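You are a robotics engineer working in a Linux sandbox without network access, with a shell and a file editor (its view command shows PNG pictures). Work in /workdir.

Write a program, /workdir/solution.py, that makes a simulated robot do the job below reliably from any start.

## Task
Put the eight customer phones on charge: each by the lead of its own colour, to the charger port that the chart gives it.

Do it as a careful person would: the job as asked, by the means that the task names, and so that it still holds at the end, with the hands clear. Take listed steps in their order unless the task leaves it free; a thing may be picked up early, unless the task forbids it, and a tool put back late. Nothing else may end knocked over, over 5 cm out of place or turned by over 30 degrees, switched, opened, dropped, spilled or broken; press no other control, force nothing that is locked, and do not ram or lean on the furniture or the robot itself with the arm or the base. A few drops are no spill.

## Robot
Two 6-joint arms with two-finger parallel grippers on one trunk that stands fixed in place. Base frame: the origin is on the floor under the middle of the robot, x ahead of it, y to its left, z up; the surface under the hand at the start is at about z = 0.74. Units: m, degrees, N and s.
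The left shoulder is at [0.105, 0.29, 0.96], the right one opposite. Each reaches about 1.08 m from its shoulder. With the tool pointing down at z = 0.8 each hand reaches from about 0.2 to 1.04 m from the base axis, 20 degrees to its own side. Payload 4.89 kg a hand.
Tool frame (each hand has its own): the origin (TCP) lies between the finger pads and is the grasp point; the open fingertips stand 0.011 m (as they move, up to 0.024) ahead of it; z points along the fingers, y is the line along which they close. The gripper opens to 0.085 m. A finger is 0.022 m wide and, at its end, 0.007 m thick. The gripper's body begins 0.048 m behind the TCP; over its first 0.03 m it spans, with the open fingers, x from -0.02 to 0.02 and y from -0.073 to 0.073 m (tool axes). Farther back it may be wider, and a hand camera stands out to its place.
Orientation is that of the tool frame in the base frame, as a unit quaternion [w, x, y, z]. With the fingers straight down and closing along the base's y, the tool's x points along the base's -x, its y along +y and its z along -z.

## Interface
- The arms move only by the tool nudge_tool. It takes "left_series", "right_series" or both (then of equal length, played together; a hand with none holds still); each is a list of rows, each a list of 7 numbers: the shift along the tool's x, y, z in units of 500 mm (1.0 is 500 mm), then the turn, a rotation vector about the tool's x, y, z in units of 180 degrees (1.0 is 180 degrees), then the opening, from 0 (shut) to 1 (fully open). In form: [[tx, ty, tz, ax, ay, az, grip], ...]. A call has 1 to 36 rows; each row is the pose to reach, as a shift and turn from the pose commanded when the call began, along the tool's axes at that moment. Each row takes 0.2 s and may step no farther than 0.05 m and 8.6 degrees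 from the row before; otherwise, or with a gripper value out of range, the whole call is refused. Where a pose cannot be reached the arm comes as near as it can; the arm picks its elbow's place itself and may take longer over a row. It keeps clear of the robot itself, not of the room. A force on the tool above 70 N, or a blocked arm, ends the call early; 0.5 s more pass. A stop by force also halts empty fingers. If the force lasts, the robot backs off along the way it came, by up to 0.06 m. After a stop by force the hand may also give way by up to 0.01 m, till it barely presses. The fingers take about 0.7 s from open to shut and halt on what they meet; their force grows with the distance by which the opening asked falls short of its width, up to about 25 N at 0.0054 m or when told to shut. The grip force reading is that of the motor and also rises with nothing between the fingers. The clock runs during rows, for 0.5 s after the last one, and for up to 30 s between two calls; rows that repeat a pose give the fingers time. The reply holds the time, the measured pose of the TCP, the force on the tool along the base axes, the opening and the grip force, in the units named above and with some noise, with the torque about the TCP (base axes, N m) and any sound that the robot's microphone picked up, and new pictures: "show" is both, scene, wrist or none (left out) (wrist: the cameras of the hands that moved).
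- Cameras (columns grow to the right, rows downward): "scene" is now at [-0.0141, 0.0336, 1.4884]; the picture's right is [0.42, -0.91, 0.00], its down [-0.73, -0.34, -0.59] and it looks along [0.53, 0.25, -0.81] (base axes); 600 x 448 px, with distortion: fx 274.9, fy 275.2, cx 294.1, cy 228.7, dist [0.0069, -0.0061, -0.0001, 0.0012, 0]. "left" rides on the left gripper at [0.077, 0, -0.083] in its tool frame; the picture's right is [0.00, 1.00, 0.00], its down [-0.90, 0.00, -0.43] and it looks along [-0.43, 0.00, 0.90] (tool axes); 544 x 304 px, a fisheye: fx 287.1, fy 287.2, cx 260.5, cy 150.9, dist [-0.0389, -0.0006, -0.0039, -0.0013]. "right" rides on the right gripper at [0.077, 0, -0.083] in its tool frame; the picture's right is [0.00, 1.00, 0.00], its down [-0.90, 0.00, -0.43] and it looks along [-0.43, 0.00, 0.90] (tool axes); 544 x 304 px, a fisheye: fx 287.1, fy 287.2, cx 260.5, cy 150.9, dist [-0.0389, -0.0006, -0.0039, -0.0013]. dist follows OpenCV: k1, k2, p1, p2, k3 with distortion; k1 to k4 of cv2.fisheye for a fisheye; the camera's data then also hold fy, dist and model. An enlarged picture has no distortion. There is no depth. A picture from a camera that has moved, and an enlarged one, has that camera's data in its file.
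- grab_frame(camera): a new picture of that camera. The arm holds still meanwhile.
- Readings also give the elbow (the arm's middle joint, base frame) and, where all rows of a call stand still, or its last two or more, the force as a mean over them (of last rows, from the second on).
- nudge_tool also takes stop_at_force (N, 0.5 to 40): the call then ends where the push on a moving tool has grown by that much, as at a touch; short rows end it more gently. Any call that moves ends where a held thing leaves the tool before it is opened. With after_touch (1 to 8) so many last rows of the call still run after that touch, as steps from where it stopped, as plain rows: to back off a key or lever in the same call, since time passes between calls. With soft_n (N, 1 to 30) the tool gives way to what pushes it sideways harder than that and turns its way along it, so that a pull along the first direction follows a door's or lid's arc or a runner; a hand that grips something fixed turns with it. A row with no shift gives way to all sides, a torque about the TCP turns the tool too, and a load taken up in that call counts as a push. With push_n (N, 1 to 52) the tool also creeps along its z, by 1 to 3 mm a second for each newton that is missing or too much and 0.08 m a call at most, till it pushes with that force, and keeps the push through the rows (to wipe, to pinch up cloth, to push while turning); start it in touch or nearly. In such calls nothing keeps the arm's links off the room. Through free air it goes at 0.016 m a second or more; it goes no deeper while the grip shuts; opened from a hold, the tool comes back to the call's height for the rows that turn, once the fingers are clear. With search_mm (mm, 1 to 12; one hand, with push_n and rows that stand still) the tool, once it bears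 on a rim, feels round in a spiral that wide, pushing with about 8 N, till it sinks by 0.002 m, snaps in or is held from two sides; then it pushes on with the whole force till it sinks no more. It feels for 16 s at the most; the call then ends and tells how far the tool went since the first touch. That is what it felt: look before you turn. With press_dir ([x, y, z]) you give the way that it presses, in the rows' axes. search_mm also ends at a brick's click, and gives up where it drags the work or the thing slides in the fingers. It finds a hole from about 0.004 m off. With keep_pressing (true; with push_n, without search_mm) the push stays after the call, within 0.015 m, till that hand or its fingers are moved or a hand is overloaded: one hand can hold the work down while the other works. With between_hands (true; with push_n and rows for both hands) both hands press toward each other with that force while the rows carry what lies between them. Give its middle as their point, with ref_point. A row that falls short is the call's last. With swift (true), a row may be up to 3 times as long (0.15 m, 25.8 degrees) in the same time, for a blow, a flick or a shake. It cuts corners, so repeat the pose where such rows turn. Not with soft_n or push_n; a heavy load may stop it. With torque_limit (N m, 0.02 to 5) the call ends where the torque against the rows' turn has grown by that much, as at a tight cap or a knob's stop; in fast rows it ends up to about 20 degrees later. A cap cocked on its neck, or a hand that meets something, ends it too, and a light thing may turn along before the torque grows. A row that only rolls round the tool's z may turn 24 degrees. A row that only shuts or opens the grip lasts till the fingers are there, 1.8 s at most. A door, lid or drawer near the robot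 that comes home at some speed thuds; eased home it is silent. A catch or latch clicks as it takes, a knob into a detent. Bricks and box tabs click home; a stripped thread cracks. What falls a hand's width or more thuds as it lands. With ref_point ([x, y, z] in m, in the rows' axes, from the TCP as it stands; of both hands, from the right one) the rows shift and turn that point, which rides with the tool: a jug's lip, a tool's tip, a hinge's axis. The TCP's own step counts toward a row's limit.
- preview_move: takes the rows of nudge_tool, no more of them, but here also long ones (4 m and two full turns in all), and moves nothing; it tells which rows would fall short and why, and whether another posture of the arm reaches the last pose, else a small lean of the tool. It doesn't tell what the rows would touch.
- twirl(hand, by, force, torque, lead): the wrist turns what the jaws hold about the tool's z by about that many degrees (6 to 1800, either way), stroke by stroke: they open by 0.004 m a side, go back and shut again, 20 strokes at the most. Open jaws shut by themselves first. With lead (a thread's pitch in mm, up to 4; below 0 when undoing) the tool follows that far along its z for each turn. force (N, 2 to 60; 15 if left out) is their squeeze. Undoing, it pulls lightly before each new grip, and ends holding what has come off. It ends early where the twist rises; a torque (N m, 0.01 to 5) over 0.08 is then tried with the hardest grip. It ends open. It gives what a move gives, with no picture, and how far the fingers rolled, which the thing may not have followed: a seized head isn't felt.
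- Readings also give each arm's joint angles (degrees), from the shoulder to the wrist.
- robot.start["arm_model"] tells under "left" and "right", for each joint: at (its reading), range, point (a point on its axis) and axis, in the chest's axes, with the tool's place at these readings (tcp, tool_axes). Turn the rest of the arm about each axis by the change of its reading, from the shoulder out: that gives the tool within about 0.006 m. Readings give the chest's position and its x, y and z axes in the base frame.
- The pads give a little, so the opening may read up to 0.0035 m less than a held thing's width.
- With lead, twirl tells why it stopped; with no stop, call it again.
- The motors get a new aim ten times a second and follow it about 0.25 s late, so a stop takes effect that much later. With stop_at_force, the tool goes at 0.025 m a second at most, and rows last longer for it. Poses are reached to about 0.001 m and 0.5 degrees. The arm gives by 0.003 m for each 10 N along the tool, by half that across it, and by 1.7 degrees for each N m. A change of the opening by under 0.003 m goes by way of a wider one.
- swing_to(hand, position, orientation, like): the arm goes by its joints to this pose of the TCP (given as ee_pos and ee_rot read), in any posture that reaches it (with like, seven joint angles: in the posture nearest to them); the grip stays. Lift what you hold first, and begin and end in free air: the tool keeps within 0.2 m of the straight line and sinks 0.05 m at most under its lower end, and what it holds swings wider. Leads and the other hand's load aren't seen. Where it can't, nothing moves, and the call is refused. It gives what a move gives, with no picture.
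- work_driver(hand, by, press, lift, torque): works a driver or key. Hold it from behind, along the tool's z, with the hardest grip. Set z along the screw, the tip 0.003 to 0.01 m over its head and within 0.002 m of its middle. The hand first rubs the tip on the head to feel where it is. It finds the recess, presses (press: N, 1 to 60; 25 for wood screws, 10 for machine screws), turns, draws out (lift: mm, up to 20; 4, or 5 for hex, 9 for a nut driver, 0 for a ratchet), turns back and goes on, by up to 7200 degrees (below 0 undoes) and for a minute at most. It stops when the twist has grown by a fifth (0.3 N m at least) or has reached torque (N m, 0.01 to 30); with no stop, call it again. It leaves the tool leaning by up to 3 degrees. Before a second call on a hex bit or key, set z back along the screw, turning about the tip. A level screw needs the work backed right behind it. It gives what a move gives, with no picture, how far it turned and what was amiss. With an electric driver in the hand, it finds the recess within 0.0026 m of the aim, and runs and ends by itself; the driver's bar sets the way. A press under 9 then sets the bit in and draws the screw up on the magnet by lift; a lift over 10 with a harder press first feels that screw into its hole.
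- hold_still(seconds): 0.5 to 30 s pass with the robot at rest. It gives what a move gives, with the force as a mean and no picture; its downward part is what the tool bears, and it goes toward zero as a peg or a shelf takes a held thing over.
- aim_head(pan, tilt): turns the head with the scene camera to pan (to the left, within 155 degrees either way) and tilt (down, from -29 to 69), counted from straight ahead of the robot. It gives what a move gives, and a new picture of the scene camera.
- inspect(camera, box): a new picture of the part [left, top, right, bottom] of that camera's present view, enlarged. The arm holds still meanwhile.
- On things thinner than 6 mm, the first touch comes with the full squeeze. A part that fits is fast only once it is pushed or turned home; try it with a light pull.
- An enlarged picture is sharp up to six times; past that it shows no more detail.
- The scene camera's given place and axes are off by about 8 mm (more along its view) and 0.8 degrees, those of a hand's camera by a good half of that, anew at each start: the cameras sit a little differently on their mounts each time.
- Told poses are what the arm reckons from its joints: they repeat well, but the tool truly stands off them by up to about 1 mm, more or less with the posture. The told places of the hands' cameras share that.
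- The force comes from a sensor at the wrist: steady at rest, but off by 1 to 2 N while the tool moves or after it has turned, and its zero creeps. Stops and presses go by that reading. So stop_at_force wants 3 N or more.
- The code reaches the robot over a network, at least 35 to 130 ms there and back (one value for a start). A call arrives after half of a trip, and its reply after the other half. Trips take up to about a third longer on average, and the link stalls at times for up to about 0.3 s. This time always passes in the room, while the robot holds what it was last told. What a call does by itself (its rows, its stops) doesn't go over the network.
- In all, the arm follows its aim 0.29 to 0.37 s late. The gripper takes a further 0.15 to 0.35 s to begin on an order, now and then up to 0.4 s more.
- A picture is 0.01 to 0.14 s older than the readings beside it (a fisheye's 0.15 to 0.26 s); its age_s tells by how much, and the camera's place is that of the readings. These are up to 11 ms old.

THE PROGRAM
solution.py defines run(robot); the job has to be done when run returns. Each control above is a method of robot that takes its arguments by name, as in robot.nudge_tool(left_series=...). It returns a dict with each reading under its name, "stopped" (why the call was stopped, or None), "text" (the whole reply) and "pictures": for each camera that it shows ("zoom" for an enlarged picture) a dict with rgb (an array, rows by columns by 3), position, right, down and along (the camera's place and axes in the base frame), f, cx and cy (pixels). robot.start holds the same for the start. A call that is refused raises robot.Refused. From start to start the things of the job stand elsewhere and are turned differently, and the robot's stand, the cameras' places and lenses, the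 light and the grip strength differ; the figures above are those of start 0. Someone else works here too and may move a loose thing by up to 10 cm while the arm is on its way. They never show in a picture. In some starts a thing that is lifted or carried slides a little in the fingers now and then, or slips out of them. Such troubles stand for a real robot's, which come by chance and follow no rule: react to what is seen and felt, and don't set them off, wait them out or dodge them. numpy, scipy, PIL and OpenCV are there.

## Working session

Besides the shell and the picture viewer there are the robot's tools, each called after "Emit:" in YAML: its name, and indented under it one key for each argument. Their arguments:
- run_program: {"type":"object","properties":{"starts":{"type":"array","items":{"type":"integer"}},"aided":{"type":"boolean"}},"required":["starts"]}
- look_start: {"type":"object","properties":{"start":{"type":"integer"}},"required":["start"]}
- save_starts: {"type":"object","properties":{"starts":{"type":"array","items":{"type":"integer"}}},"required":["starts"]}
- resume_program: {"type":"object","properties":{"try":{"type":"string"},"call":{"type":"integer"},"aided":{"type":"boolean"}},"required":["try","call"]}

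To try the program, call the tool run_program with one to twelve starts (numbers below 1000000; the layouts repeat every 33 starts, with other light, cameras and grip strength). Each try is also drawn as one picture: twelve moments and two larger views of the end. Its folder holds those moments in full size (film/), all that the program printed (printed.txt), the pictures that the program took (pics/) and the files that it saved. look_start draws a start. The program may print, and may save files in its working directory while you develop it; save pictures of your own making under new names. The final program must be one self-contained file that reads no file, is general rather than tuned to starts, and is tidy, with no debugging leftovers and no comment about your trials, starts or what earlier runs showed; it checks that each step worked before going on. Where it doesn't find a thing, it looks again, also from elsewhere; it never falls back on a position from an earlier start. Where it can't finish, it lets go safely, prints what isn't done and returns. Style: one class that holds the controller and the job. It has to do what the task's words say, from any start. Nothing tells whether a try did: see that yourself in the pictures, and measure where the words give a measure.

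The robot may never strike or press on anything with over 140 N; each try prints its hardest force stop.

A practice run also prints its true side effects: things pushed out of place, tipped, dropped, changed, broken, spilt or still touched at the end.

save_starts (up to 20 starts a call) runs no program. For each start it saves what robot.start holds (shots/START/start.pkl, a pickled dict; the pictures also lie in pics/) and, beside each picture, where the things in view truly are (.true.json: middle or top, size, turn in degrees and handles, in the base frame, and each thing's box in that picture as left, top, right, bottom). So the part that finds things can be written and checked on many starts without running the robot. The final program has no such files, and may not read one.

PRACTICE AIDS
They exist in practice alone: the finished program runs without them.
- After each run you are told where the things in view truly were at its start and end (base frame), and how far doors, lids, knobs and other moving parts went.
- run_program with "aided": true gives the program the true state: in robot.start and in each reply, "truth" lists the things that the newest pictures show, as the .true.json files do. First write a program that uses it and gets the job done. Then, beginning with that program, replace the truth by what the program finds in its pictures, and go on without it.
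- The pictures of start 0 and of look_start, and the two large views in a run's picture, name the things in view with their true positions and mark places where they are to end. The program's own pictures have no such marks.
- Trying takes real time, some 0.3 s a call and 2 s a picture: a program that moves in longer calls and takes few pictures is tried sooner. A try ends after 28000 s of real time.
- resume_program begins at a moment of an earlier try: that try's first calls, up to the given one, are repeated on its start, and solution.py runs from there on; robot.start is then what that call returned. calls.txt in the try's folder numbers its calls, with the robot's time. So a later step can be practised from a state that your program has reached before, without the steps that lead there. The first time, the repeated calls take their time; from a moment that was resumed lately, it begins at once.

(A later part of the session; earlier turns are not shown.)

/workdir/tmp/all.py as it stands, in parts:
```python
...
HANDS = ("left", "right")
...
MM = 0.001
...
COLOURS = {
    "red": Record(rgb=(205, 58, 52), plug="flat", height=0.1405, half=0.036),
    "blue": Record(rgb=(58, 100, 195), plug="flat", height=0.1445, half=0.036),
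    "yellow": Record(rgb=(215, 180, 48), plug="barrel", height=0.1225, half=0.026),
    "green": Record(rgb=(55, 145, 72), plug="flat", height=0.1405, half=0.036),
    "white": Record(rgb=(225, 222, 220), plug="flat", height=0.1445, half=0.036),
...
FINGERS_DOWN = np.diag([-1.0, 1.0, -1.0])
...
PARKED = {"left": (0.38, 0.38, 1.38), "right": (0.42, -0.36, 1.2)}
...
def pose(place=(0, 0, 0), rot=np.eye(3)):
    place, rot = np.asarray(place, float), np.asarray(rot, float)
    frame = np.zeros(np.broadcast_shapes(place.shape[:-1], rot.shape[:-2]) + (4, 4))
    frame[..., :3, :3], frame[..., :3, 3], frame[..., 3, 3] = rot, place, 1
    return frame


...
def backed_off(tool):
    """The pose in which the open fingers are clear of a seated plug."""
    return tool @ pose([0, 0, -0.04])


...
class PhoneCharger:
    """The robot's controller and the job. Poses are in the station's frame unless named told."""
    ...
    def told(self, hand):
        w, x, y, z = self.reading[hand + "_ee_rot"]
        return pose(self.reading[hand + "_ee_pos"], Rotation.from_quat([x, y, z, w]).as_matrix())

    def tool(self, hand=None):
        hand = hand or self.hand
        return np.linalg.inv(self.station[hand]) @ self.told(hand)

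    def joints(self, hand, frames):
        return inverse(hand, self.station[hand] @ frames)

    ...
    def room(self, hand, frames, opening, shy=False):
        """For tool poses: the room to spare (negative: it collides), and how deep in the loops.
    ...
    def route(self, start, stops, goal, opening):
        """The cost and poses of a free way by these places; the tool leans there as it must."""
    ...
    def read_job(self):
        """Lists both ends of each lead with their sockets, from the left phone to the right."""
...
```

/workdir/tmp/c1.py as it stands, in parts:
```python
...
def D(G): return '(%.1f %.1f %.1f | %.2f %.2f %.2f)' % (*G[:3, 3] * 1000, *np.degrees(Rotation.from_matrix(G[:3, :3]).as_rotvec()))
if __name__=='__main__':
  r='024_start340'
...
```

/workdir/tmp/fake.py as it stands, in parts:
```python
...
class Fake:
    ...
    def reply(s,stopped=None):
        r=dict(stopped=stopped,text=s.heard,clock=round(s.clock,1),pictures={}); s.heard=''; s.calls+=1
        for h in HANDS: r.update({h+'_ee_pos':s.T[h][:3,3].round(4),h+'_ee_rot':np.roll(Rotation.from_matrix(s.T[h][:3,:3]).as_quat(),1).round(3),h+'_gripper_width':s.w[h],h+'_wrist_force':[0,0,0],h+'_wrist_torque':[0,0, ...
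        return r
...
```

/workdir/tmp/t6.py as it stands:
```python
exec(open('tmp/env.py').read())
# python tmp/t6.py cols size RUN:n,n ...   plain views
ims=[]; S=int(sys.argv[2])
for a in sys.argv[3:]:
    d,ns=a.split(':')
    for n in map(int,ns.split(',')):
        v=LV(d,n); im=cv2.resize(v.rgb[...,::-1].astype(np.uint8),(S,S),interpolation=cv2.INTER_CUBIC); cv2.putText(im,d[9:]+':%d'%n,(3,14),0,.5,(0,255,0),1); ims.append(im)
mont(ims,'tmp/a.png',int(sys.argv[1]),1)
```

```bash
cd /workdir; sh tmp/lg3.sh 027_start360 100 150 | cut -c1-260 | head -70; cat src/z_dev.py; cat src/d_grip.py | sed -n 68,90p
```

```text
101 184 mv l 43 (-229.8 13.2 36.9 | -114 6 2) err [ 1.2 -1.2 0.7] F [ 2.3 -8.8 -0.6] w 17.2 
102 186 mv l 3 (-230.0 14.2 26.1 | -114 6 1) err [ 1. -0.2 -0.1] F [ 1.5 -8.5 -1.2] w 17.2 
103 187 mv l 1 (-230.1 14.2 26.1 | -113 6 1) err [-0.1 0. 0. ] F [ 2. -9.3 -0.8] w 30.8 
104 188 mv l 3 (-233.5 12.0 75.9 | -113 6 1) err [-0.5 0.4 -0.1] F [ 2.1 -9.2 -1.2] w 30.8 
104 188 line up blue charger (-235.7 2.6 4.5 | -114 0 0)
105 193 mv l 21 (-225.9 129.8 58.4 | 6 12 -6) err [-1. -0.6 0. ] F [ 1. -5. -0.3] w 40.8 
107 197 mv l 14 (-214.5 50.9 64.1 | 66 48 -0) err [0.4 1.3 0.4] F [ 0.1 -3. 0.2] w 30.8 
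108 197 measured [40, 41] (-234.3 3.5 3.9 | -113 11 1) 0.93
108 197 GRIP charger left direct 1 slope 42 side 1 width 17 open 31 crowd 0.00 flaw 0.0 skew 1 sw 0 cost 0.7
109 199 mv l 2 (-225.7 25.3 41.6 | 67 37 0) err [-0.7 -0.1 -0.4] F [ 0.2 -2.9 0.1] w 30.8 
110 200 mv l 4 (-225.2 24.4 26.4 | 67 36 0) err [-0.2 -1. 0.4] F [-0.3 -3.1 0.2] w 30.8 
111 201 mv l 1 (-225.2 24.4 26.5 | 67 36 0) err [0. 0. 0.1] F [ 0.2 -3.2 0.1] w 16.8 
111 201 landing 190
112 203 mv l 3 (-217.2 42.1 70.3 | 67 36 0) err [0.4 0.3 0.1] F [-0.3 -3.4 -1. ] w 16.8 
113 211 mv l 35 (-42.3 104.7 120.1 | 1 -42 -0) err [-0.2 0.6 0.5] F [ 1.4 -5.1 0.6] w 16.8 
114 211 hold v42 (-1.2 -0.1 2.2 | 0.1 -8.2 0.1) 0.86 0.86 n1
115 213 mv l 5 (-18.7 104.6 97.2 | 2 -50 -0) err [-0.2 0.1 -0.2] F [ 0.4 -4.2 1.4] w 16.8 
116 215 mv l 15 (-17.7 104.7 94.1 | 2 -50 -0) err [ 0.2 0.2 15.7] F [ 0.7 -1.2 1. ] w 16.8 S9 force
117 216 mv l 3 (-18.0 104.8 95.7 | 1 -50 -0) err [-0.1 0.3 -0.2] F [ 1.1 -0.1 -0.5] w 16.8 
118 225 mv l 3 (-23.1 105.1 84.8 | -1 -53 -0) err [ -5.2 0.6 -11.1] F [ 0.5 -0.8 0.8] w 16.8 went: [-0.0048, 0.0005, -0.0091] heard: snap S3 sank
118 225 PUSH True calls 4 (0.2 0.0 3.5 | 1.9 2.6 -0.1)
119 226 mv l 1 (-23.1 105.1 84.8 | -1 -53 -0) err [0. 0. 0.] F [ 0.8 -0.6 -0.7] w 24.0 
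120 228 mv l 3 (-55.4 105.0 108.9 | -1 -53 -0) err [-0.4 -0.5 -0.1] F [ 1.2 -1.1 -1. ] w 24.0 
121 230 mv l 6 (-110.2 81.0 161.4 | -5 -45 21) err [ 0.2 -0.3 -0.5] F [ 0.7 0.6 -1.4] w 24.0 
122 233 mv l 15 (-148.5 30.8 299.6 | -58 16 8) err [ 0.4 0.3 -0.2] F [ 1. -2.9 -2.8] w 85.2 
123 233 survey [-0.19 0.07 0. ] 43
123 233 spotted v43 w13 0.95(-100.9 -4.9 5.0 | -125 0 0)
123 233 line up blue phone (-100.9 -4.9 5.0 | -125 0 0)
124 237 mv l 12 (-170.1 29.2 100.6 | -115 -1 -10) err [-0. -0. -0.1] F [ 0.7 -5.5 -2.4] w 36.8 
126 239 mv l 5 (-90.9 9.7 74.6 | -125 -5 -0) err [-0.2 0.3 0.1] F [ 0.4 -5.1 -2.5] w 26.8 
127 239 measured [44, 45] (-101.2 -4.3 5.8 | -129 1 47) 0.91
127 239 GRIP phone left direct 0 slope 85 side -1 width 11 open 25 crowd 0.00 flaw 0.0 skew 47 sw 0 cost 7.5
128 241 mv l 2 (-91.7 7.4 40.4 | -129 -4 0) err [ 0.5 0.4 -0.1] F [ 1.3 -5.1 -1.8] w 25.2 
129 242 mv l 4 (-91.8 7.3 24.0 | -129 -4 0) err [ 0.4 0.3 -0.5] F [ 0.9 -6. -2. ] w 25.2 
130 244 mv l 1 (-91.9 7.3 24.3 | -129 -4 0) err [ 0.3 0.3 -0.2] F [ 0.9 -5.7 -1.4] w 10.8 
130 244 lay out
131 247 mv l 3 (-90.4 9.1 74.0 | -129 -4 0) err [ 0.2 0.1 -0.2] F [ 1.6 -5.9 -2.9] w 10.8 
133 256 mv l 37 (-188.0 55.1 40.7 | 122 -4 -47) err [ 0.7 0.6 -0. ] F [-0.7 2.8 0.2] w 10.8 
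134 257 mv l 3 (-189.0 53.9 30.7 | 123 -3 -47) err [-0.3 -0.6 -0. ] F [ 0.1 2.3 -0.3] w 10.8 
134 257 RELEASE (-184.4 73.2 17.9 | 119 0 0)
135 258 mv l 1 (-189.1 53.9 30.8 | 123 -3 -47) err [-0.4 -0.6 0.1] F [ 0.1 2.3 -0.1] w 24.8 
136 260 mv l 3 (-208.2 40.9 70.8 | 123 -3 -47) err [-0.5 0. 0.2] F [-0.1 2.5 -0.4] w 24.8 
137 263 mv l 13 (-222.6 81.3 302.6 | 155 13 11) err [-1.2 -0.1 -0.4] F [-1.1 3.7 -1.4] w 84.8 
138 263 survey [-0.18 0.07 0. ] 46
138 263 spotted v46 w13 0.93(-35.4 43.3 5.0 | 60 0 -0)
138 263 line up blue phone (-35.4 43.3 5.0 | 60 0 -0)
138 263 GRIP None
139 265 mv l 4 (-214.7 47.8 297.8 | 152 16 15) err [-0.6 -0.2 0.1] F [-0.9 3.5 -1.6] w 84.8 
140 265 survey [-0.19 0. 0. ] 47
140 265 spotted v47 w13 0.92(-35.2 42.8 5.0 | 59 0 0)
141 268 mv l 10 (-127.0 212.7 303.2 | 148 11 4) err [0. 0.1 0. ] F [-1. 3.4 -1.7] w 84.8 
142 268 survey [-0.09 0.21 0. ] 48
142 268 spotted v48 w13 0.92(-37.1 42.4 5.0 | 63 0 0)
143 270 mv l 6 (-166.3 229.1 296.9 | 134 -0 3) err [0.8 0.1 0.2] F [-0.8 3.5 -1.6] w 84.8 
144 270 survey [-0.22 0.24 0. ] 49
145 273 mv l 9 (87.2 187.4 286.4 | 126 13 -8) err [-0.5 -0.1 -1.1] F [-1.3 2.8 -1. ] w 84.8 
146 273 survey [0.19 0.21 0. ] 50
147 276 mv l 7 (201.3 58.6 295.5 | 115 19 -12) err [0.2 0.3 0.3] F [-0.8 3.1 -0.5] w 84.8 
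148 276 survey [0.25 0. 0. ] 51
148 276 UNPLUG
148 276 TROUBLE RuntimeError: no free way for the arm
149 279 mv l 5 (174.3 73.7 369.4 | 114 18 -14) err [0.4 0.7 0.1] F [-0.8 2.8 -1. ] w 84.8 
150 281 mv l 5 (177.1 93.5 298.3 | 117 17 -7) err [ 0.2 -0.1 0.3] F [-0.9 3. -0.9] w 84.8 


import pickle, time, functools, traceback, zlib
np.set_printoptions(suppress=True, linewidth=200)
SAVE = True; LIMIT = 1e9
def E(F): return '(%.1f %.1f %.1f | %.0f %.0f %.0f)' % (*F[:3, 3] * 1000, *(Rotation.from_matrix(F[:3, :3] @ turned(0, 0.001)).as_euler('ZYX', degrees=True)))
def D(A, B): G = np.linalg.inv(A) @ B; return '(%.1f %.1f %.1f | %.1f %.1f %.1f)' % (*G[:3, 3] * 1000, *np.degrees(Rotation.from_matrix(G[:3, :3]).as_rotvec()))
class Counted:
    def __init__(s, r): s.r, s.n = r, 0
    def __getattr__(s, k):
        a = getattr(s.r, k)
        if k in ('start', 'Refused'): return a
        def f(**kw): s.n += 1; return a(**kw)
        return f
class Dev(PhoneCharger):
    def __init__(s, robot):
        global JOB; JOB = s; s.t0 = time.time(); s.npic = 0; s.notes = []
        super().__init__(Counted(robot))
    def log(s, *a): print('[%d %.0f %.0f]' % (s.robot.n, s.reading['clock'], time.time() - s.t0), *a, flush=True, file=open('log.txt', 'a') if SAVE else None)
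    def play(s, frames, opening=None, **o):
        if s.reading['clock'] > LIMIT: raise TimeoutError
        r = super().play(frames, opening, **o)
        extra = [l for l in s.reading['text'].split('\n') if l and not l.startswith(('left_', 'right_', 'clock', 'chest', 'head p', 'left joints', 'right joints'))]
        s.log('  mv', s.hand[0], len(frames), E(s.tool() @ pose(rot=FINGERS_DOWN)), 'err', ((s.tool() - frames[-1])[:3, 3] * 1000).round(1), 'F', s.force(), 'w %.1f' % (s.width() * 1000), *(extra or [r or '']))
        return r
    def look(s, *a, **k):
        v = super().look(*a, **k); s.npic += 1; v.n = s.npic; v.tool = s.tool(); v.width = s.width(); s.keep(v); return v
    def look_at_desk(s, *a, **k):
        v = super().look_at_desk(*a, **k); s.keep(v); return v
    def keep(s, v):
        if SAVE: open('v%03d.pkz' % v.n, 'wb').write(zlib.compress(pickle.dumps(dict(vars(v), rgb=v.rgb.astype(np.uint8))), 1))
    def survey(s, *a, **k):
        v = super().survey(*a, **k); s.log('survey', a[0].round(2), v and v.n); return v
    def calibrate(s):
        super().calibrate(); s.log('calibrated', s.hand, D(np.eye(4), s.station[s.hand]), D(np.eye(4), s.mount[s.hand]))
    def note(s, k, end): s.notes.append('%s:%s' % (k, end.colour[:2] + end.name[:2]))
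    def told_grip(s, g): s.log('GRIP', g and '%s %s direct %d slope %d side %d width %.0f open %.0f crowd %.2f flaw %.1f skew %.0f sw %d cost %.1f' % (g.end.name, g.hand, g.direct, g.slope, g.side, g.width * 1000, g.opening * 1000, g.crowd, g.flaw, g.skew, g.swivel, g.cost)); return g
    def line_up(s, end, plug): s.log('line up', end.colour, end.name, E(plug)); return s.told_grip(super().line_up(end, plug))
    def line_up_on_cable(s, end, *a): s.note('CABLE', end); return s.told_grip(super().line_up_on_cable(end, *a))
    def connect(s, pair):
        s.log('=====', pair[0].colour); super().connect(pair); s.log('DONE' if pair[1].seated else 'FAILED', pair[0].colour); after_lead(s, pair)
    def lay_out(s): s.log('lay out'); s.held.end.name == 'charger' or s.note('lay', s.held.end); return super().lay_out()
    def rider_on(s, *a):
        r = super().rider_on(*a)
        if r: s.log('RIDER', r.colour); s.note('RIDER', r)
        return r
    def sticks(s):
        r = super().sticks()
        if r: s.log('STICKS'); s.note('STICKS', s.held.end)
        return r
    def unplug(s, end): s.log('UNPLUG'); s.note('UNPLUG', end); return super().unplug(end)
    def landing(s, end): r = super().landing(end); s.log('landing %.0f' % (np.degrees(np.arctan2(r[1], r[0])) % 360)); return r
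    def push_home(s, seat):
        n = s.robot.n; r = super().push_home(seat); s.log('PUSH', r, 'calls', s.robot.n - n, D(seat, s.tool() @ s.held.held))
        if not r: s.note('MISS', s.held.end)
        return r
    def press_flush(s, seat):
        n = s.robot.n; a = D(seat, s.tool() @ s.held.held); super().press_flush(seat)
        if s.robot.n > n: s.log('FLUSH', s.held.end.colour, s.held.end.name, a, D(seat, s.tool() @ s.held.held))
    def check_hold(s):
        old = s.held.held; FITS.clear()
        try: super().check_hold()
        finally:
            if FITS: s.log('hold v%d' % s.npic, D(old, s.held.held), '%.2f %.2f n%d' % (FITS[0], max(FITS), len(FITS))); mark([s.npic], s.held.end.shape, s.tool() @ s.held.held)
    def check_plugs(s):
        s.log('CHECK pops', s.pops); super().check_plugs(); s.log('seen', *['%.2f' % e.seen for e in s.ends], 'v%d' % s.npic)
    def clear_socket(s, *a):
        v = s.look(s.held.end.socket, 0.035); s.log('miss v%d' % v.n); super().clear_socket(*a)
    def recover(s): m = traceback.format_exc().split('\n')[-2]; s.log('TROUBLE', m if 'RuntimeError' in m else traceback.format_exc()); s.notes.append('T:' + '_'.join(m.split()[1:5])); return super().recover()
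    def release(s, *a): s.held.end.name == 'phone' and not s.held.end.seated and s.log('RELEASE', E(s.tool() @ s.held.held)); return super().release(*a)
def after_lead(job, pair): pass
FITS = []; MARKS = []
def mark(ns, shape, F):
    MARKS.append((ns, vars(shape), F))
    if SAVE: pickle.dump(MARKS, open('marks.pkl', 'wb'))
def spy(name, show):
    f = globals()[name]
    def g(*a, **k): r = f(*a, **k); show(r, *a); return r
    globals()[name] = g
spy('fit_plug', lambda r, *a: FITS.append(r[1]))
spy('measure_plug', lambda r, vs, l, sh, *a: (JOB.log('measured', [v.n for v in vs], E(r[0]), '%.2f' % r[1]), mark([v.n for v in vs], sh, r[0])))
spy('spot_plugs', lambda r, v, l, sh, *a: r and JOB.log(' spotted v%d w%.0f' % (v.n, sh.width * 1000), *['%.2f%s' % (q, E(F)) for q, F in r]))
spy('spot_socket', lambda r, v, p, *a: JOB.log('socket v%d' % v.n, None if r is None else ((r - p) * 1000).round(1)))
spy('adjust', lambda r, si, *a: JOB.log(' adjust', [len(x[1]) for x in si], '%.2f' % r[2], D(np.eye(4), r[0]), D(np.eye(4), r[1])))
spy('name_colours', lambda r, *a: JOB.log('colours', *r[0], '%.2f' % r[1]))
def run(robot):
    job = Dev(robot)
    try: main(job)
    except Exception: job.log(traceback.format_exc()); job.notes.append('CRASH')
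    m = ('END seated', sum(bool(e.seated) for e in job.ends), 'pics', job.npic, 'real %.0f' % (time.time() - job.t0), *job.notes); job.log(*m); SAVE and print(*m)
def main(job): job.run()


def hovering(tool):
    """The pose from which a grip is looked over and approached."""
    return shifted(tool, 0.018 * UP) @ pose([0, 0, -0.032])


def backed_off(tool):
    """The pose in which the open fingers are clear of a seated plug."""
    return tool @ pose([0, 0, -0.04])


def tightness(room):
    """The cost of a pose that eats into the safety margin."""
    return np.where(room < -2 * MM, np.inf, np.maximum(1 - room / MM, 0))


def nearness(frames, frame):
    """1 for the same pose, fading over some 15 degrees or 3 cm."""
    return np.exp(-((frames - frame) ** 2 @ [8, 8, 8, 1000]).sum(-1))


def finger_gap(views, grip):
```

```bash
cd /workdir; python tmp/t6.py 3 480 027_start360:43,44,45,46,47,48; ls runs/027_start360 | head -20
```

```text
calls.txt
film
film.png
log.txt
marks.pkl
pics
printed.txt
solution.py
v001.pkz
v002.pkz
v003.pkz
v004.pkz
v005.pkz
v006.pkz
v007.pkz
v008.pkz
v009.pkz
v010.pkz
v011.pkz
v012.pkz
```

View /workdir/tmp/a.png

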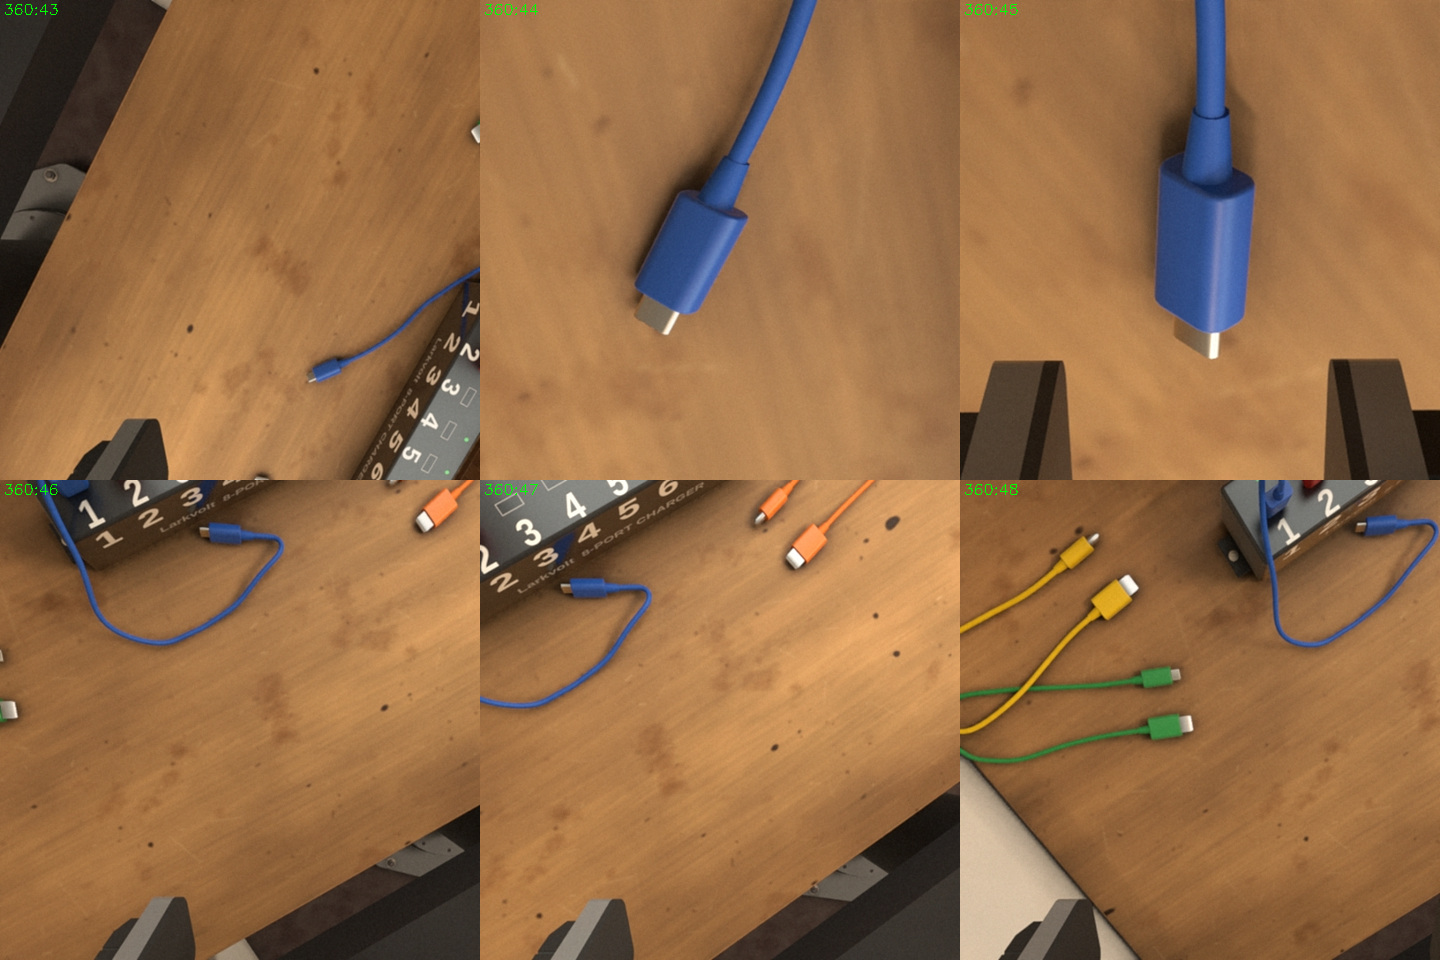

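```bash
cd /workdir; cat tmp/sim.py | head -80; sed -n 1,120p src/a_geom.py
```

```text
import glob,sys
exec(compile(''.join(open(f).read() for f in sorted(glob.glob('/workdir/src/[a-z]_*.py'))),'/workdir/tmp/all.py','exec'))
exec(open('/workdir/tmp/fake.py').read()); exec(open('/workdir/tmp/main.py').read())
SAVE=False
_fp=fit_plug
fit_plug=lambda vs,sh,g,*a:(FITS.append(1),(g,1.0))[1] if vs[0].pads else _fp(vs,sh,g,*a)
spot_fingertip=lambda v,tip:project(Record(f=v.f,centre=v.centre,frame=HAND_CAMERA@JOB.robot.r.mount[JOB.hand]),tip)
for n in sys.argv[1:]:
    print('START',n); run(Fake(int(n)%33,int(n)//33))
"""Puts eight phones on charge, each by its own lead, to the port that the chart names."""
import re
from contextlib import suppress
from itertools import product
from types import SimpleNamespace as Record

import cv2
import numpy as np
from scipy import ndimage
from scipy.optimize import least_squares, linear_sum_assignment
from scipy.spatial import cKDTree
from scipy.spatial.transform import Rotation

HANDS = ("left", "right")
LEFT, UP = np.eye(3)[1:]
MM = 0.001

# The charging station in its own frame: the origin is on the desk under the middle of the
# row of ports, x runs toward the rack, y to the left. Boxes are (x0, x1, y0, y1, z0, z1).
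DESK_HEIGHT = 0.74
PORTS = np.array([[0.0, 0.105 - 0.030 * i, 0.062] for i in range(8)])
LAMPS = PORTS + [0.017, 0.0, -0.0004]
SLOTS = np.array([[0.110, 0.119 - 0.034 * i, 0.0] for i in range(8)])
CHARGER = (-0.026, 0.026, -0.128, 0.128, 0.0, 0.062)
RACK = (0.063, 0.157, -0.146, 0.146, 0.0, 0.050)
DESK = (-0.328, 0.47, -1.2, 0.388, -0.1, 0.0)
ICONS = np.array([[0.396 - 0.023 * i, y, 0.250 - 0.051 * i]
                  for y in (0.083, -0.119) for i in range(4)])
WALLS = [(-2.0, 2.0, 0.388, 2.0, -1.0, 2.0), (0.46, 2.0, -2.0, 2.0, -1.0, 2.0)]
CHART = [(0.284 + 0.45 * low, 0.47, -0.217, 0.217, low, high)
         for low, high in ((0.058, 0.09), (0.09, 0.13), (0.13, 0.2), (0.2, 0.4))]
FURNITURE = [
    CHARGER, RACK, *CHART,
    (-0.012, 0.012, -0.144, 0.144, 0.0, 0.008),  # the charger's lugs
    (0.307, 0.47, 0.162, 0.178, 0.0, 0.06),      # the chart's feet
    (0.307, 0.47, -0.178, -0.162, 0.0, 0.06),
    (-0.08, 0.47, -0.56, -0.42, 0.0, 0.11),      # someone else's work
    (-0.08, 0.47, -1.2, -0.55, 0.0, 0.36)]
# How likely the arches of plugged cables are to sway so far out of their box.
SWAYS = ((0.8, (-0.01, 0.02, -0.005, 0.05, 0.0, 0.025)),
         (0.4, (-0.03, 0.08, -0.09, 0.09, 0.0, 0.025)))
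SEARCH_SPOTS = np.array([[x, y, 0.0] for x, y in (
    (0.19, 0.21), (-0.09, 0.21), (-0.19, 0.0), (-0.08, -0.24), (0.19, -0.23), (0.25, 0.0),
    (-0.22, 0.24), (-0.22, -0.27))])

# Plugs in their own frame: the origin is the middle of the body's front face, x runs toward
# the metal tip, y along the wide side. The tip's sections are (x, width, thickness, rounding);
# the fingers stay behind the front face by the setback.
PLUGS = {
    "usb": Record(
        length=24 * MM, width=17 * MM, thick=9 * MM, round=3 * MM, setback=3 * MM,
        tip=MM * np.array([(0, 12, 4.5, 0.1), (7, 12, 4.5, 0.1), (8.95, 10.7, 2.6, 0.1)])),
    "flat": Record(
        length=21.85 * MM, width=13 * MM, thick=8.4 * MM, round=3 * MM, setback=1.8 * MM,
        tip=MM * np.array([(0, 8.3, 2.6, 1), (6.35, 8.3, 2.6, 1), (6.65, 7.7, 2, 0.7)])),
    "barrel": Record(
        length=22 * MM, width=10 * MM, thick=10 * MM, round=3.6 * MM, setback=1.8 * MM,
        tip=MM * np.array([(0, 5.5, 5.5, 2.75), (8.5, 5.5, 5.5, 2.75), (9, 4.5, 4.5, 2.25)])),
}
SLEEVE = Record(length=9 * MM, wide=3.43 * MM, narrow=2.42 * MM)
CABLE = Record(length=22 * MM, width=3.6 * MM, thick=3.6 * MM, round=1.8 * MM, setback=0.0)

# For each colour: its look beside WOOD, its phone's plug, height and half width.
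WOOD = (160, 122, 86)
COLOURS = {
    "red": Record(rgb=(205, 58, 52), plug="flat", height=0.1405, half=0.036),
    "blue": Record(rgb=(58, 100, 195), plug="flat", height=0.1445, half=0.036),
    "yellow": Record(rgb=(215, 180, 48), plug="barrel", height=0.1225, half=0.026),
    "green": Record(rgb=(55, 145, 72), plug="flat", height=0.1405, half=0.036),
    "white": Record(rgb=(225, 222, 220), plug="flat", height=0.1445, half=0.036),
    "orange": Record(rgb=(222, 118, 52), plug="barrel", height=0.1225, half=0.026),
    "purple": Record(rgb=(125, 70, 172), plug="flat", height=0.1405, half=0.036),
    "pink": Record(rgb=(232, 145, 180), plug="flat", height=0.1445, half=0.036),
}
GLOSS_AND_SHADE = {"orange": ((212, 138, 91), (230, 156, 108), (185, 84, 18)),
                   "yellow": ((222, 204, 112), (235, 222, 140), (130, 88, 10)),
                   "pink": ((200, 173, 205), (195, 175, 225)), "purple": ((192, 154, 216),)}
TINT_CELLS, TINT_STEP = 40, np.array([0.04, 0.04, 0.06])

# The right arm; the left one is its mirror image.
ARM_BASE = np.array([0.06, -0.42, 0.96])
UPPER_ARM, FOREARM, WRIST_SIDE, WRIST_AHEAD, TOOL_LENGTH = 0.425, 0.392, 0.134, 0.1, 0.2421
JOINT_LOW = np.radians([-165, -90, 9, -60, 18, -171])
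JOINT_HIGH = np.radians([165, 108, 156, 268, 162, 171])
MIRROR = np.diag([1.0, -1.0, 1.0])
FINGERS_DOWN = np.diag([-1.0, 1.0, -1.0])
FULL_OPENING = 0.085
FINGER_TIP, FINGER_HALF, FINGER_THICK = 0.0232, 0.011, 0.0075
SLOPES = (30, 35, 42, 50, 58, 65, 72, 79, 85, 90, 96, 102, 108, 113, 118, 125, 135)
# Straight edges of a finger that its hand's camera sees, from the middle of the pad's end.
FINGER_EDGES = MM * np.array([
    [(10.1, 0.5, -1.6), (10.1, 6, -1.6)], [(-8, -0.1, -0.2), (8, -0.1, -0.2)],
    [(-11.4, 0.25, -3), (-11.4, 0.25, -12)], [(10.6, 1.85, -3), (10.6, 1.85, -14)],
    [(10.6, 6.9, -3), (10.6, 6.9, -14)]])
HAND_CAMERA = np.array([[0.0, -0.9027, -0.4303, 0.0769], [1.0, 0.0, 0.0, 0.0],
                        [0.0, -0.4303, 0.9027, -0.0832], [0.0, 0.0, 0.0, 1.0]])
TRUNK = [(-0.3, 0.15, -0.5, 0.5, 0.0, 0.81), (-0.3, 0.09, -0.1, 0.1, 0.0, 1.6)]
PARKED = {"left": (0.38, 0.38, 1.38), "right": (0.42, -0.36, 1.2)}


# ---------------------------------------------------------------- geometry and kinematics

def unit(v):
    return v / np.linalg.norm(v, axis=-1, keepdims=True)


def bearing_of(v):
    return np.degrees(np.arctan2(v[1], v[0])) % 360


def spin(axis, angle):
    """Rotation matrices about a coordinate axis, by angles in radians."""
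    angle = np.asarray(angle, float)
    i, j = (axis + 1) % 3, (axis + 2) % 3
    rot = np.zeros(angle.shape + (3, 3))
    rot[..., axis, axis] = 1
    rot[..., i, i] = rot[..., j, j] = np.cos(angle)
    rot[..., j, i] = np.sin(angle)
    rot[..., i, j] = -np.sin(angle)
    return rot
```

```bash
cd /workdir; grep calibrated runs/027_start360/log.txt; grep -n "colours" runs/027_start360/log.txt; cat tmp/fake.py | head -70; sed -n 396,450p src/e_main.py
```

```text
[20 27 62] calibrated right (527.3 203.9 740.6 | 0.0 0.0 -0.1) (-1.7 4.0 2.2 | 0.0 -0.4 0.1)
[37 50 109] calibrated left (528.2 204.3 740.5 | 0.0 0.0 0.0) (1.9 -0.5 -6.9 | -0.1 -0.2 0.4)
3:[3 9 16] colours blue red green yellow orange pink white purple 0.26
4:[4 9 17] colours red blue yellow green white orange purple pink 0.25
import pickle,sys,time
class Fake:
    class Refused(Exception): pass
    def __init__(s,n,seed=0):
        s.start=pickle.load(open(f'/workdir/shots/{n}/start.pkl','rb')); S,T=pickle.load(open('/workdir/tmp/layouts.pkl','rb'))[n]
        s.rnd=np.random.default_rng(n+seed*100); s.S=pose(S[:3,3],turned(s.rnd.uniform(-.3,.3))); s.clock=0; s.pics=0; s.calls=0; s.heard=''
        s.T={h:pose(s.start[h+'_ee_pos'],Rotation.from_quat(np.roll(s.start[h+'_ee_rot'],-1)).as_matrix()) for h in HANDS}; s.w={h:.085 for h in HANDS}; s.held=None
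        s.mount={h:twist(s.rnd.normal(size=6)*[.003,.003,.003,.004,.004,.004]) for h in (*HANDS,'scene')}; s.lens=dict(s.start['pictures']); s.P={}; s.seated=set()
        s.chart='blue red green yellow orange pink white purple'.split()
        for c,d in dict(red=(.22,.2),blue=(.14,.2),yellow=(.03,.21),green=(-.12,.16),white=(-.1,-.15),orange=(.03,-.19),purple=(.13,-.19),pink=(.22,-.16)).items():
            a,b=T.get(c+' charger plug'),T.get(c+' phone plug')
            if a and b:
                pa,pb=[into(s.S,t['centre']) for t in (a,b)]; v=pb-pa; yaw=np.degrees(np.arctan2(v[1],v[0]))-np.sign(d[1])*90
            else:
                yaw=-np.sign(d[1])*90+s.rnd.uniform(-40,40); pa=np.array([*d,0])+s.rnd.uniform(-.015,.015,3); pb=pa+.038*turned(yaw+np.sign(d[1])*90)[:,0]
            for nm,p in (('charger',pa),('phone',pb)): s.P[c,nm]=pose([*p[:2],s.shape(c,nm).thick/2],turned(yaw))@pose([.012,0,0])
    def shape(s,c,nm): return PLUGS['usb' if nm=='charger' else COLOURS[c].plug]
    def socket(s,c,nm): return PORTS[s.chart.index(c)] if nm=='charger' else SLOTS[list(COLOURS).index(c)]+COLOURS[c].height*UP
    def reply(s,stopped=None):
        r=dict(stopped=stopped,text=s.heard,clock=round(s.clock,1),pictures={}); s.heard=''; s.calls+=1
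        for h in HANDS: r.update({h+'_ee_pos':s.T[h][:3,3].round(4),h+'_ee_rot':np.roll(Rotation.from_matrix(s.T[h][:3,:3]).as_quat(),1).round(3),h+'_gripper_width':s.w[h],h+'_wrist_force':[0,0,0],h+'_wrist_torque':[0,0,0],h+'_grip_force':0})
        return r
    def aim_head(s,pan,tilt):
        R=turned(pan,tilt); s.lens['scene']=dict(s.lens['scene'],along=R[:,0],right=-R[:,1],down=-R[:,2]); r=s.reply(); r['pictures']['scene']=s.lens['scene']; return r
    def hold_still(s,seconds): s.clock+=seconds; return s.reply()
    def nudge_tool(s,left_series=None,right_series=None,**kw):
        h='left' if left_series else 'right'; rows=np.array(left_series or right_series); assert len(rows)<=36 and 0<=rows[:,6].min() and rows[:,6].max()<=1
        F=[s.T[h]]+[s.T[h]@twist(r[:6]*[.5,.5,.5,np.pi,np.pi,np.pi]) for r in rows]; stopped=None
        for a,b in zip(F,F[1:]):
            d,g=apart(a,b); assert d<=.05 and g<=8.6,(d,g)
        s.T[h]=F[-1]; s.clock+=.2*len(rows)+.8; T=np.linalg.inv(s.S)@s.T[h]; w=rows[-1,6]*.085
        if s.held and s.held[0]==h:
            _,k,G=s.held; s.P[k]=T@G; d=s.P[k][:3,3]-s.socket(*k); o=(k[0],'phone' if k[1]=='charger' else 'charger')
            if np.hypot(*d[:2])<.002 and d[2]<-.002: s.T[h]=shifted(s.T[h],-d); s.P[k]=shifted(s.P[k],-d); s.heard='heard: snap'; stopped='force'; s.seated.add(k)
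            if d[2]>.01 and k in s.seated: s.seated.discard(k); s.heard='heard: pop'
            if w>s.w[h]:
                s.held=None; s.w[h]=w
                if k not in s.seated: s.P[k]=pose([*s.P[k][:2,3],s.shape(*k).thick/2],turned(np.degrees(np.arctan2(s.P[k][1,0],s.P[k][0,0]))))
                if o not in s.seated and k in s.seated:
                    y=s.rnd.uniform(175,230); e=s.rnd.random()<.3; s.P[o]=pose(s.socket(*k)*[1,1,0]+turned(y)[:,0]*s.rnd.uniform(.12,.17)+UP*(s.shape(*o).width if e else s.shape(*o).thick)/2,turned(y+s.rnd.uniform(-20,20),0,90*e))
                elif o not in s.seated: s.P[o]=s.P[k]@pose([-.3,0,0],turned(180))
        else:
            s.w[h]=w
            for k,P in s.P.items():
                if w<.001 and np.linalg.norm(into(T,out_of(P,[-.013,0,0]))-[0,0,.02])<.008:
                    G=np.linalg.inv(T)@P; s.held=(h,k,G); s.w[h]=s.shape(*k).width if abs(G[1,1])>.7 else s.shape(*k).thick; s.clock+=1
        return s.reply(stopped)
    def inspect(s,camera,box):
        s.pics+=1; L=s.lens[camera]; told=view_of(L).told if camera=='scene' else s.T[camera]@HAND_CAMERA
        assert min(box)>=0 and box[2]<=L['rgb'].shape[1] and box[3]<=L['rgb'].shape[0],box
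        c=(np.array(box,float).reshape(2,2)-[L['cx'],L['cy']])/L['f']
        if camera!='scene': r=np.linalg.norm(c,axis=1,keepdims=True); c*=np.tan(r*(1+.04*r*r))/r
        f=544/(c[1]-c[0]).max(); cen=272-f*c.mean(0); v=Record(f=f,centre=cen,frame=np.linalg.inv(s.S)@told@s.mount[camera]); im=np.zeros((1632,1632,3),np.uint8); im[:]=WOOD
        def fill(P,col):
            if into(v.frame,P)[:,2].min()>.02: cv2.fillConvexPoly(im,cv2.convexHull(((project(v,P)*3+1)*16).astype(np.int32)),col,8,4)
        for k,P in s.P.items():
            if k in s.seated: continue
            sh=s.shape(*k)
            for part in [*plug_parts(sh)[:2],np.vstack([ring(x,.0036,.0036,.0018) for x in (-.02,-.1)])]: fill(out_of(P,part),COLOURS[k[0]].rgb)
        for p,c in zip(ICONS,s.chart): fill(box_corners(box_at(p,.005,.01,.015,.015)),COLOURS[c].rgb)
        for p,c in zip(SLOTS,COLOURS.values()): fill(box_corners(box_at(p,c.half,.005,0,c.height)),c.rgb)
        fill(box_corners(CHARGER),(50,50,50))
        for p in LAMPS: fill(p+ring(0,.0028,.0028,.0014)[:,::-1],(90,255,120))
        for k in s.seated:
            for part in plug_parts(s.shape(*k))[:2]: fill(out_of(s.P[k],part),[.8*c for c in COLOURS[k[0]].rgb])
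        return dict(stopped=None,text='',pictures=dict(zoom=dict(rgb=cv2.GaussianBlur(cv2.resize(im,(544,544),interpolation=cv2.INTER_AREA),(0,0),.8),position=told[:3,3],right=told[:3,0],down=told[:3,1],along=told[:3,2],f=f,cx=cen[0],cy=cen[1])))
    def read_job(self):
        """Lists both ends of each lead with their sockets, from the left phone to the right."""
        self.ends, chart = [], self.read_colours(ICONS, 0.2)
        for slot, colour in zip(SLOTS, self.read_colours(SLOTS + [-0.028, 0, 0.12], 0.17)):
            kind, label = COLOURS[colour], list(COLOURS).index(colour) + 1
            pair = [Record(colour=colour, label=label, name=name, socket=socket, seated=None,
                           shape=Record(**vars(PLUGS[plug]), pale=colour == "white"), near=None,
                           laid=None, bearings=[],
                           seats=pose(socket, turned(np.array(yaws), 90)))
                    for name, plug, socket, yaws in (
                        ("charger", "usb", PORTS[chart.index(colour)], (0, 180)),
                        ("phone", kind.plug, slot + kind.height * UP,
                         (90, 270) if kind.plug == "flat" else range(0, 360, 15)))]
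            pair[0].other, pair[1].other = pair[1], pair[0]
            self.ends += pair

    def sightings_of(self, end, views):
        """The two likeliest poses of this plug or, if it is loose, of the lead's other one."""
        found = []
        for view in views:
            spotted = {e.name: [] if e.seated else spot_plugs(view, e.label, e.shape, self.random)
                       for e in (end, end.other)}
            for which in (end, end.other):
                for likeness, plug in spotted[which.name]:
                    doubtful = any(rival > likeness + (0.08 if which.name == "phone" else -0.08)
                                   and apart(plug, other)[0] < 0.012
                                   for rival, other in spotted[which.other.name])
                    if likeness > 0.72:
                        merit = likeness - 0.3 * doubtful - 0.15 * (which is not end)
                        found.append((merit, which, plug))
        return [sighting[1:] for sighting in sorted(found, key=lambda sighting: -sighting[0])[:2]]

    def search(self, end):
        """Yields new pictures of where the lead may lie, with its trace if that is central."""
        near, old = end.near, [view.spot for view in self.surveys]
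        trace = max((trace_lead(view, end.label) for view in self.surveys), key=len, default=[])
        if near is None and len(trace):
            near = trace.mean(0)
        likely = end.socket * [1, 2, 0] if near is None else near * [1, 1, 0]
        spots = sorted(SEARCH_SPOTS, key=lambda spot: np.linalg.norm(spot - likely) + 0.3 * any(
            near is None and np.allclose(spot, seen) for seen in old))
        for spot in spots if near is None else [likely, *spots]:
            if end.other.seated and np.linalg.norm((spot - end.other.socket)[:2]) > 0.3:
                continue
            for _ in range(2):
                view = self.survey(spot)
                if view is None:
                    break
                trace = [] if end.other.seated else trace_lead(view, end.label)
                middle = np.mean(trace, 0) * [1, 1, 0] if len(trace) else spot
                central, spot = np.linalg.norm(middle - spot) < 0.05, middle
                yield view, trace if central else []
                if central:
                    break
```

```bash
cd /workdir; cat > tmp/u1.py <<'EOF'
import glob,sys
exec(compile(''.join(open(f).read() for f in sorted(glob.glob('/workdir/src/[a-z]_*.py'))),'/workdir/tmp/all.py','exec'))
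exec(open('/workdir/tmp/fake.py').read())
SAVE=False
def setup(n=30):
    fk=Fake(n); job=PhoneCharger(fk)
    job.station['left']=pose([.5282,.2043,.7405]); job.station['right']=pose([.5273,.2039,.7406]); job.calibrated=['right','left']
    charts=iter(['blue red green yellow orange pink white purple'.split(),list(COLOURS)])
    job.read_colours=lambda *a:next(charts); job.read_job()
    return fk,job
def P(x,y,z,a,b,c): return pose(np.array([x,y,z])*MM,Rotation.from_euler('ZYX',[a,b,c],degrees=True).as_matrix())
def Tl(*a): return P(*a)@pose(rot=FINGERS_DOWN)
def put(fk,job,hand,T,w=.085):
    fk.T[hand]=job.station[hand]@T; o=HANDS[hand=='left']; fk.T[o]=pose(PARKED[o],FINGERS_DOWN); fk.w[hand]=w; job.reading=fk.reply(); job.hand=hand; job.aim={h:job.told(h) for h in HANDS}
if __name__=='__main__':
    fk,job=setup()
    for e in job.ends[:3]: e.seated=True
    put(fk,job,'left',Tl(201.3,58.6,295.5,115,19,-12))
    g=Tl(-23.1,105.1,84.8,-1,-53,0)
    print(job.room('left',np.array([g,backed_off(g),g@pose([0,0,-.08]),g@pose([0,0,-.12])]),.023))
    print(np.degrees(job.joints('left',np.array([job.tool(),g,backed_off(g)]))).round(0))
    st=job.tool(); goal=backed_off(g)
    ways = [[]] + [[np.append(frame[:2, 3], height) for frame in (st, goal) if frame[2, 3] < height] for height in (0.12, 0.3, 0.42)]
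    for w in ways: print(job.route(st,w,goal,.023)[0])
EOF
python tmp/u1.py
```

```text
(array([ 0.00157597, -0.01759947, -0.05318962, -1.        ]), array([0.03277563, 0.00348232, 0.        , 0.        ]))
[[ -2.  17.  94. 130.  78. 117.]
 [ -6.  44. 153. 250.  84.  -4.]
 [ -7.  40. 159. 252.  83.  -5.]]
inf
inf
inf
inf
```

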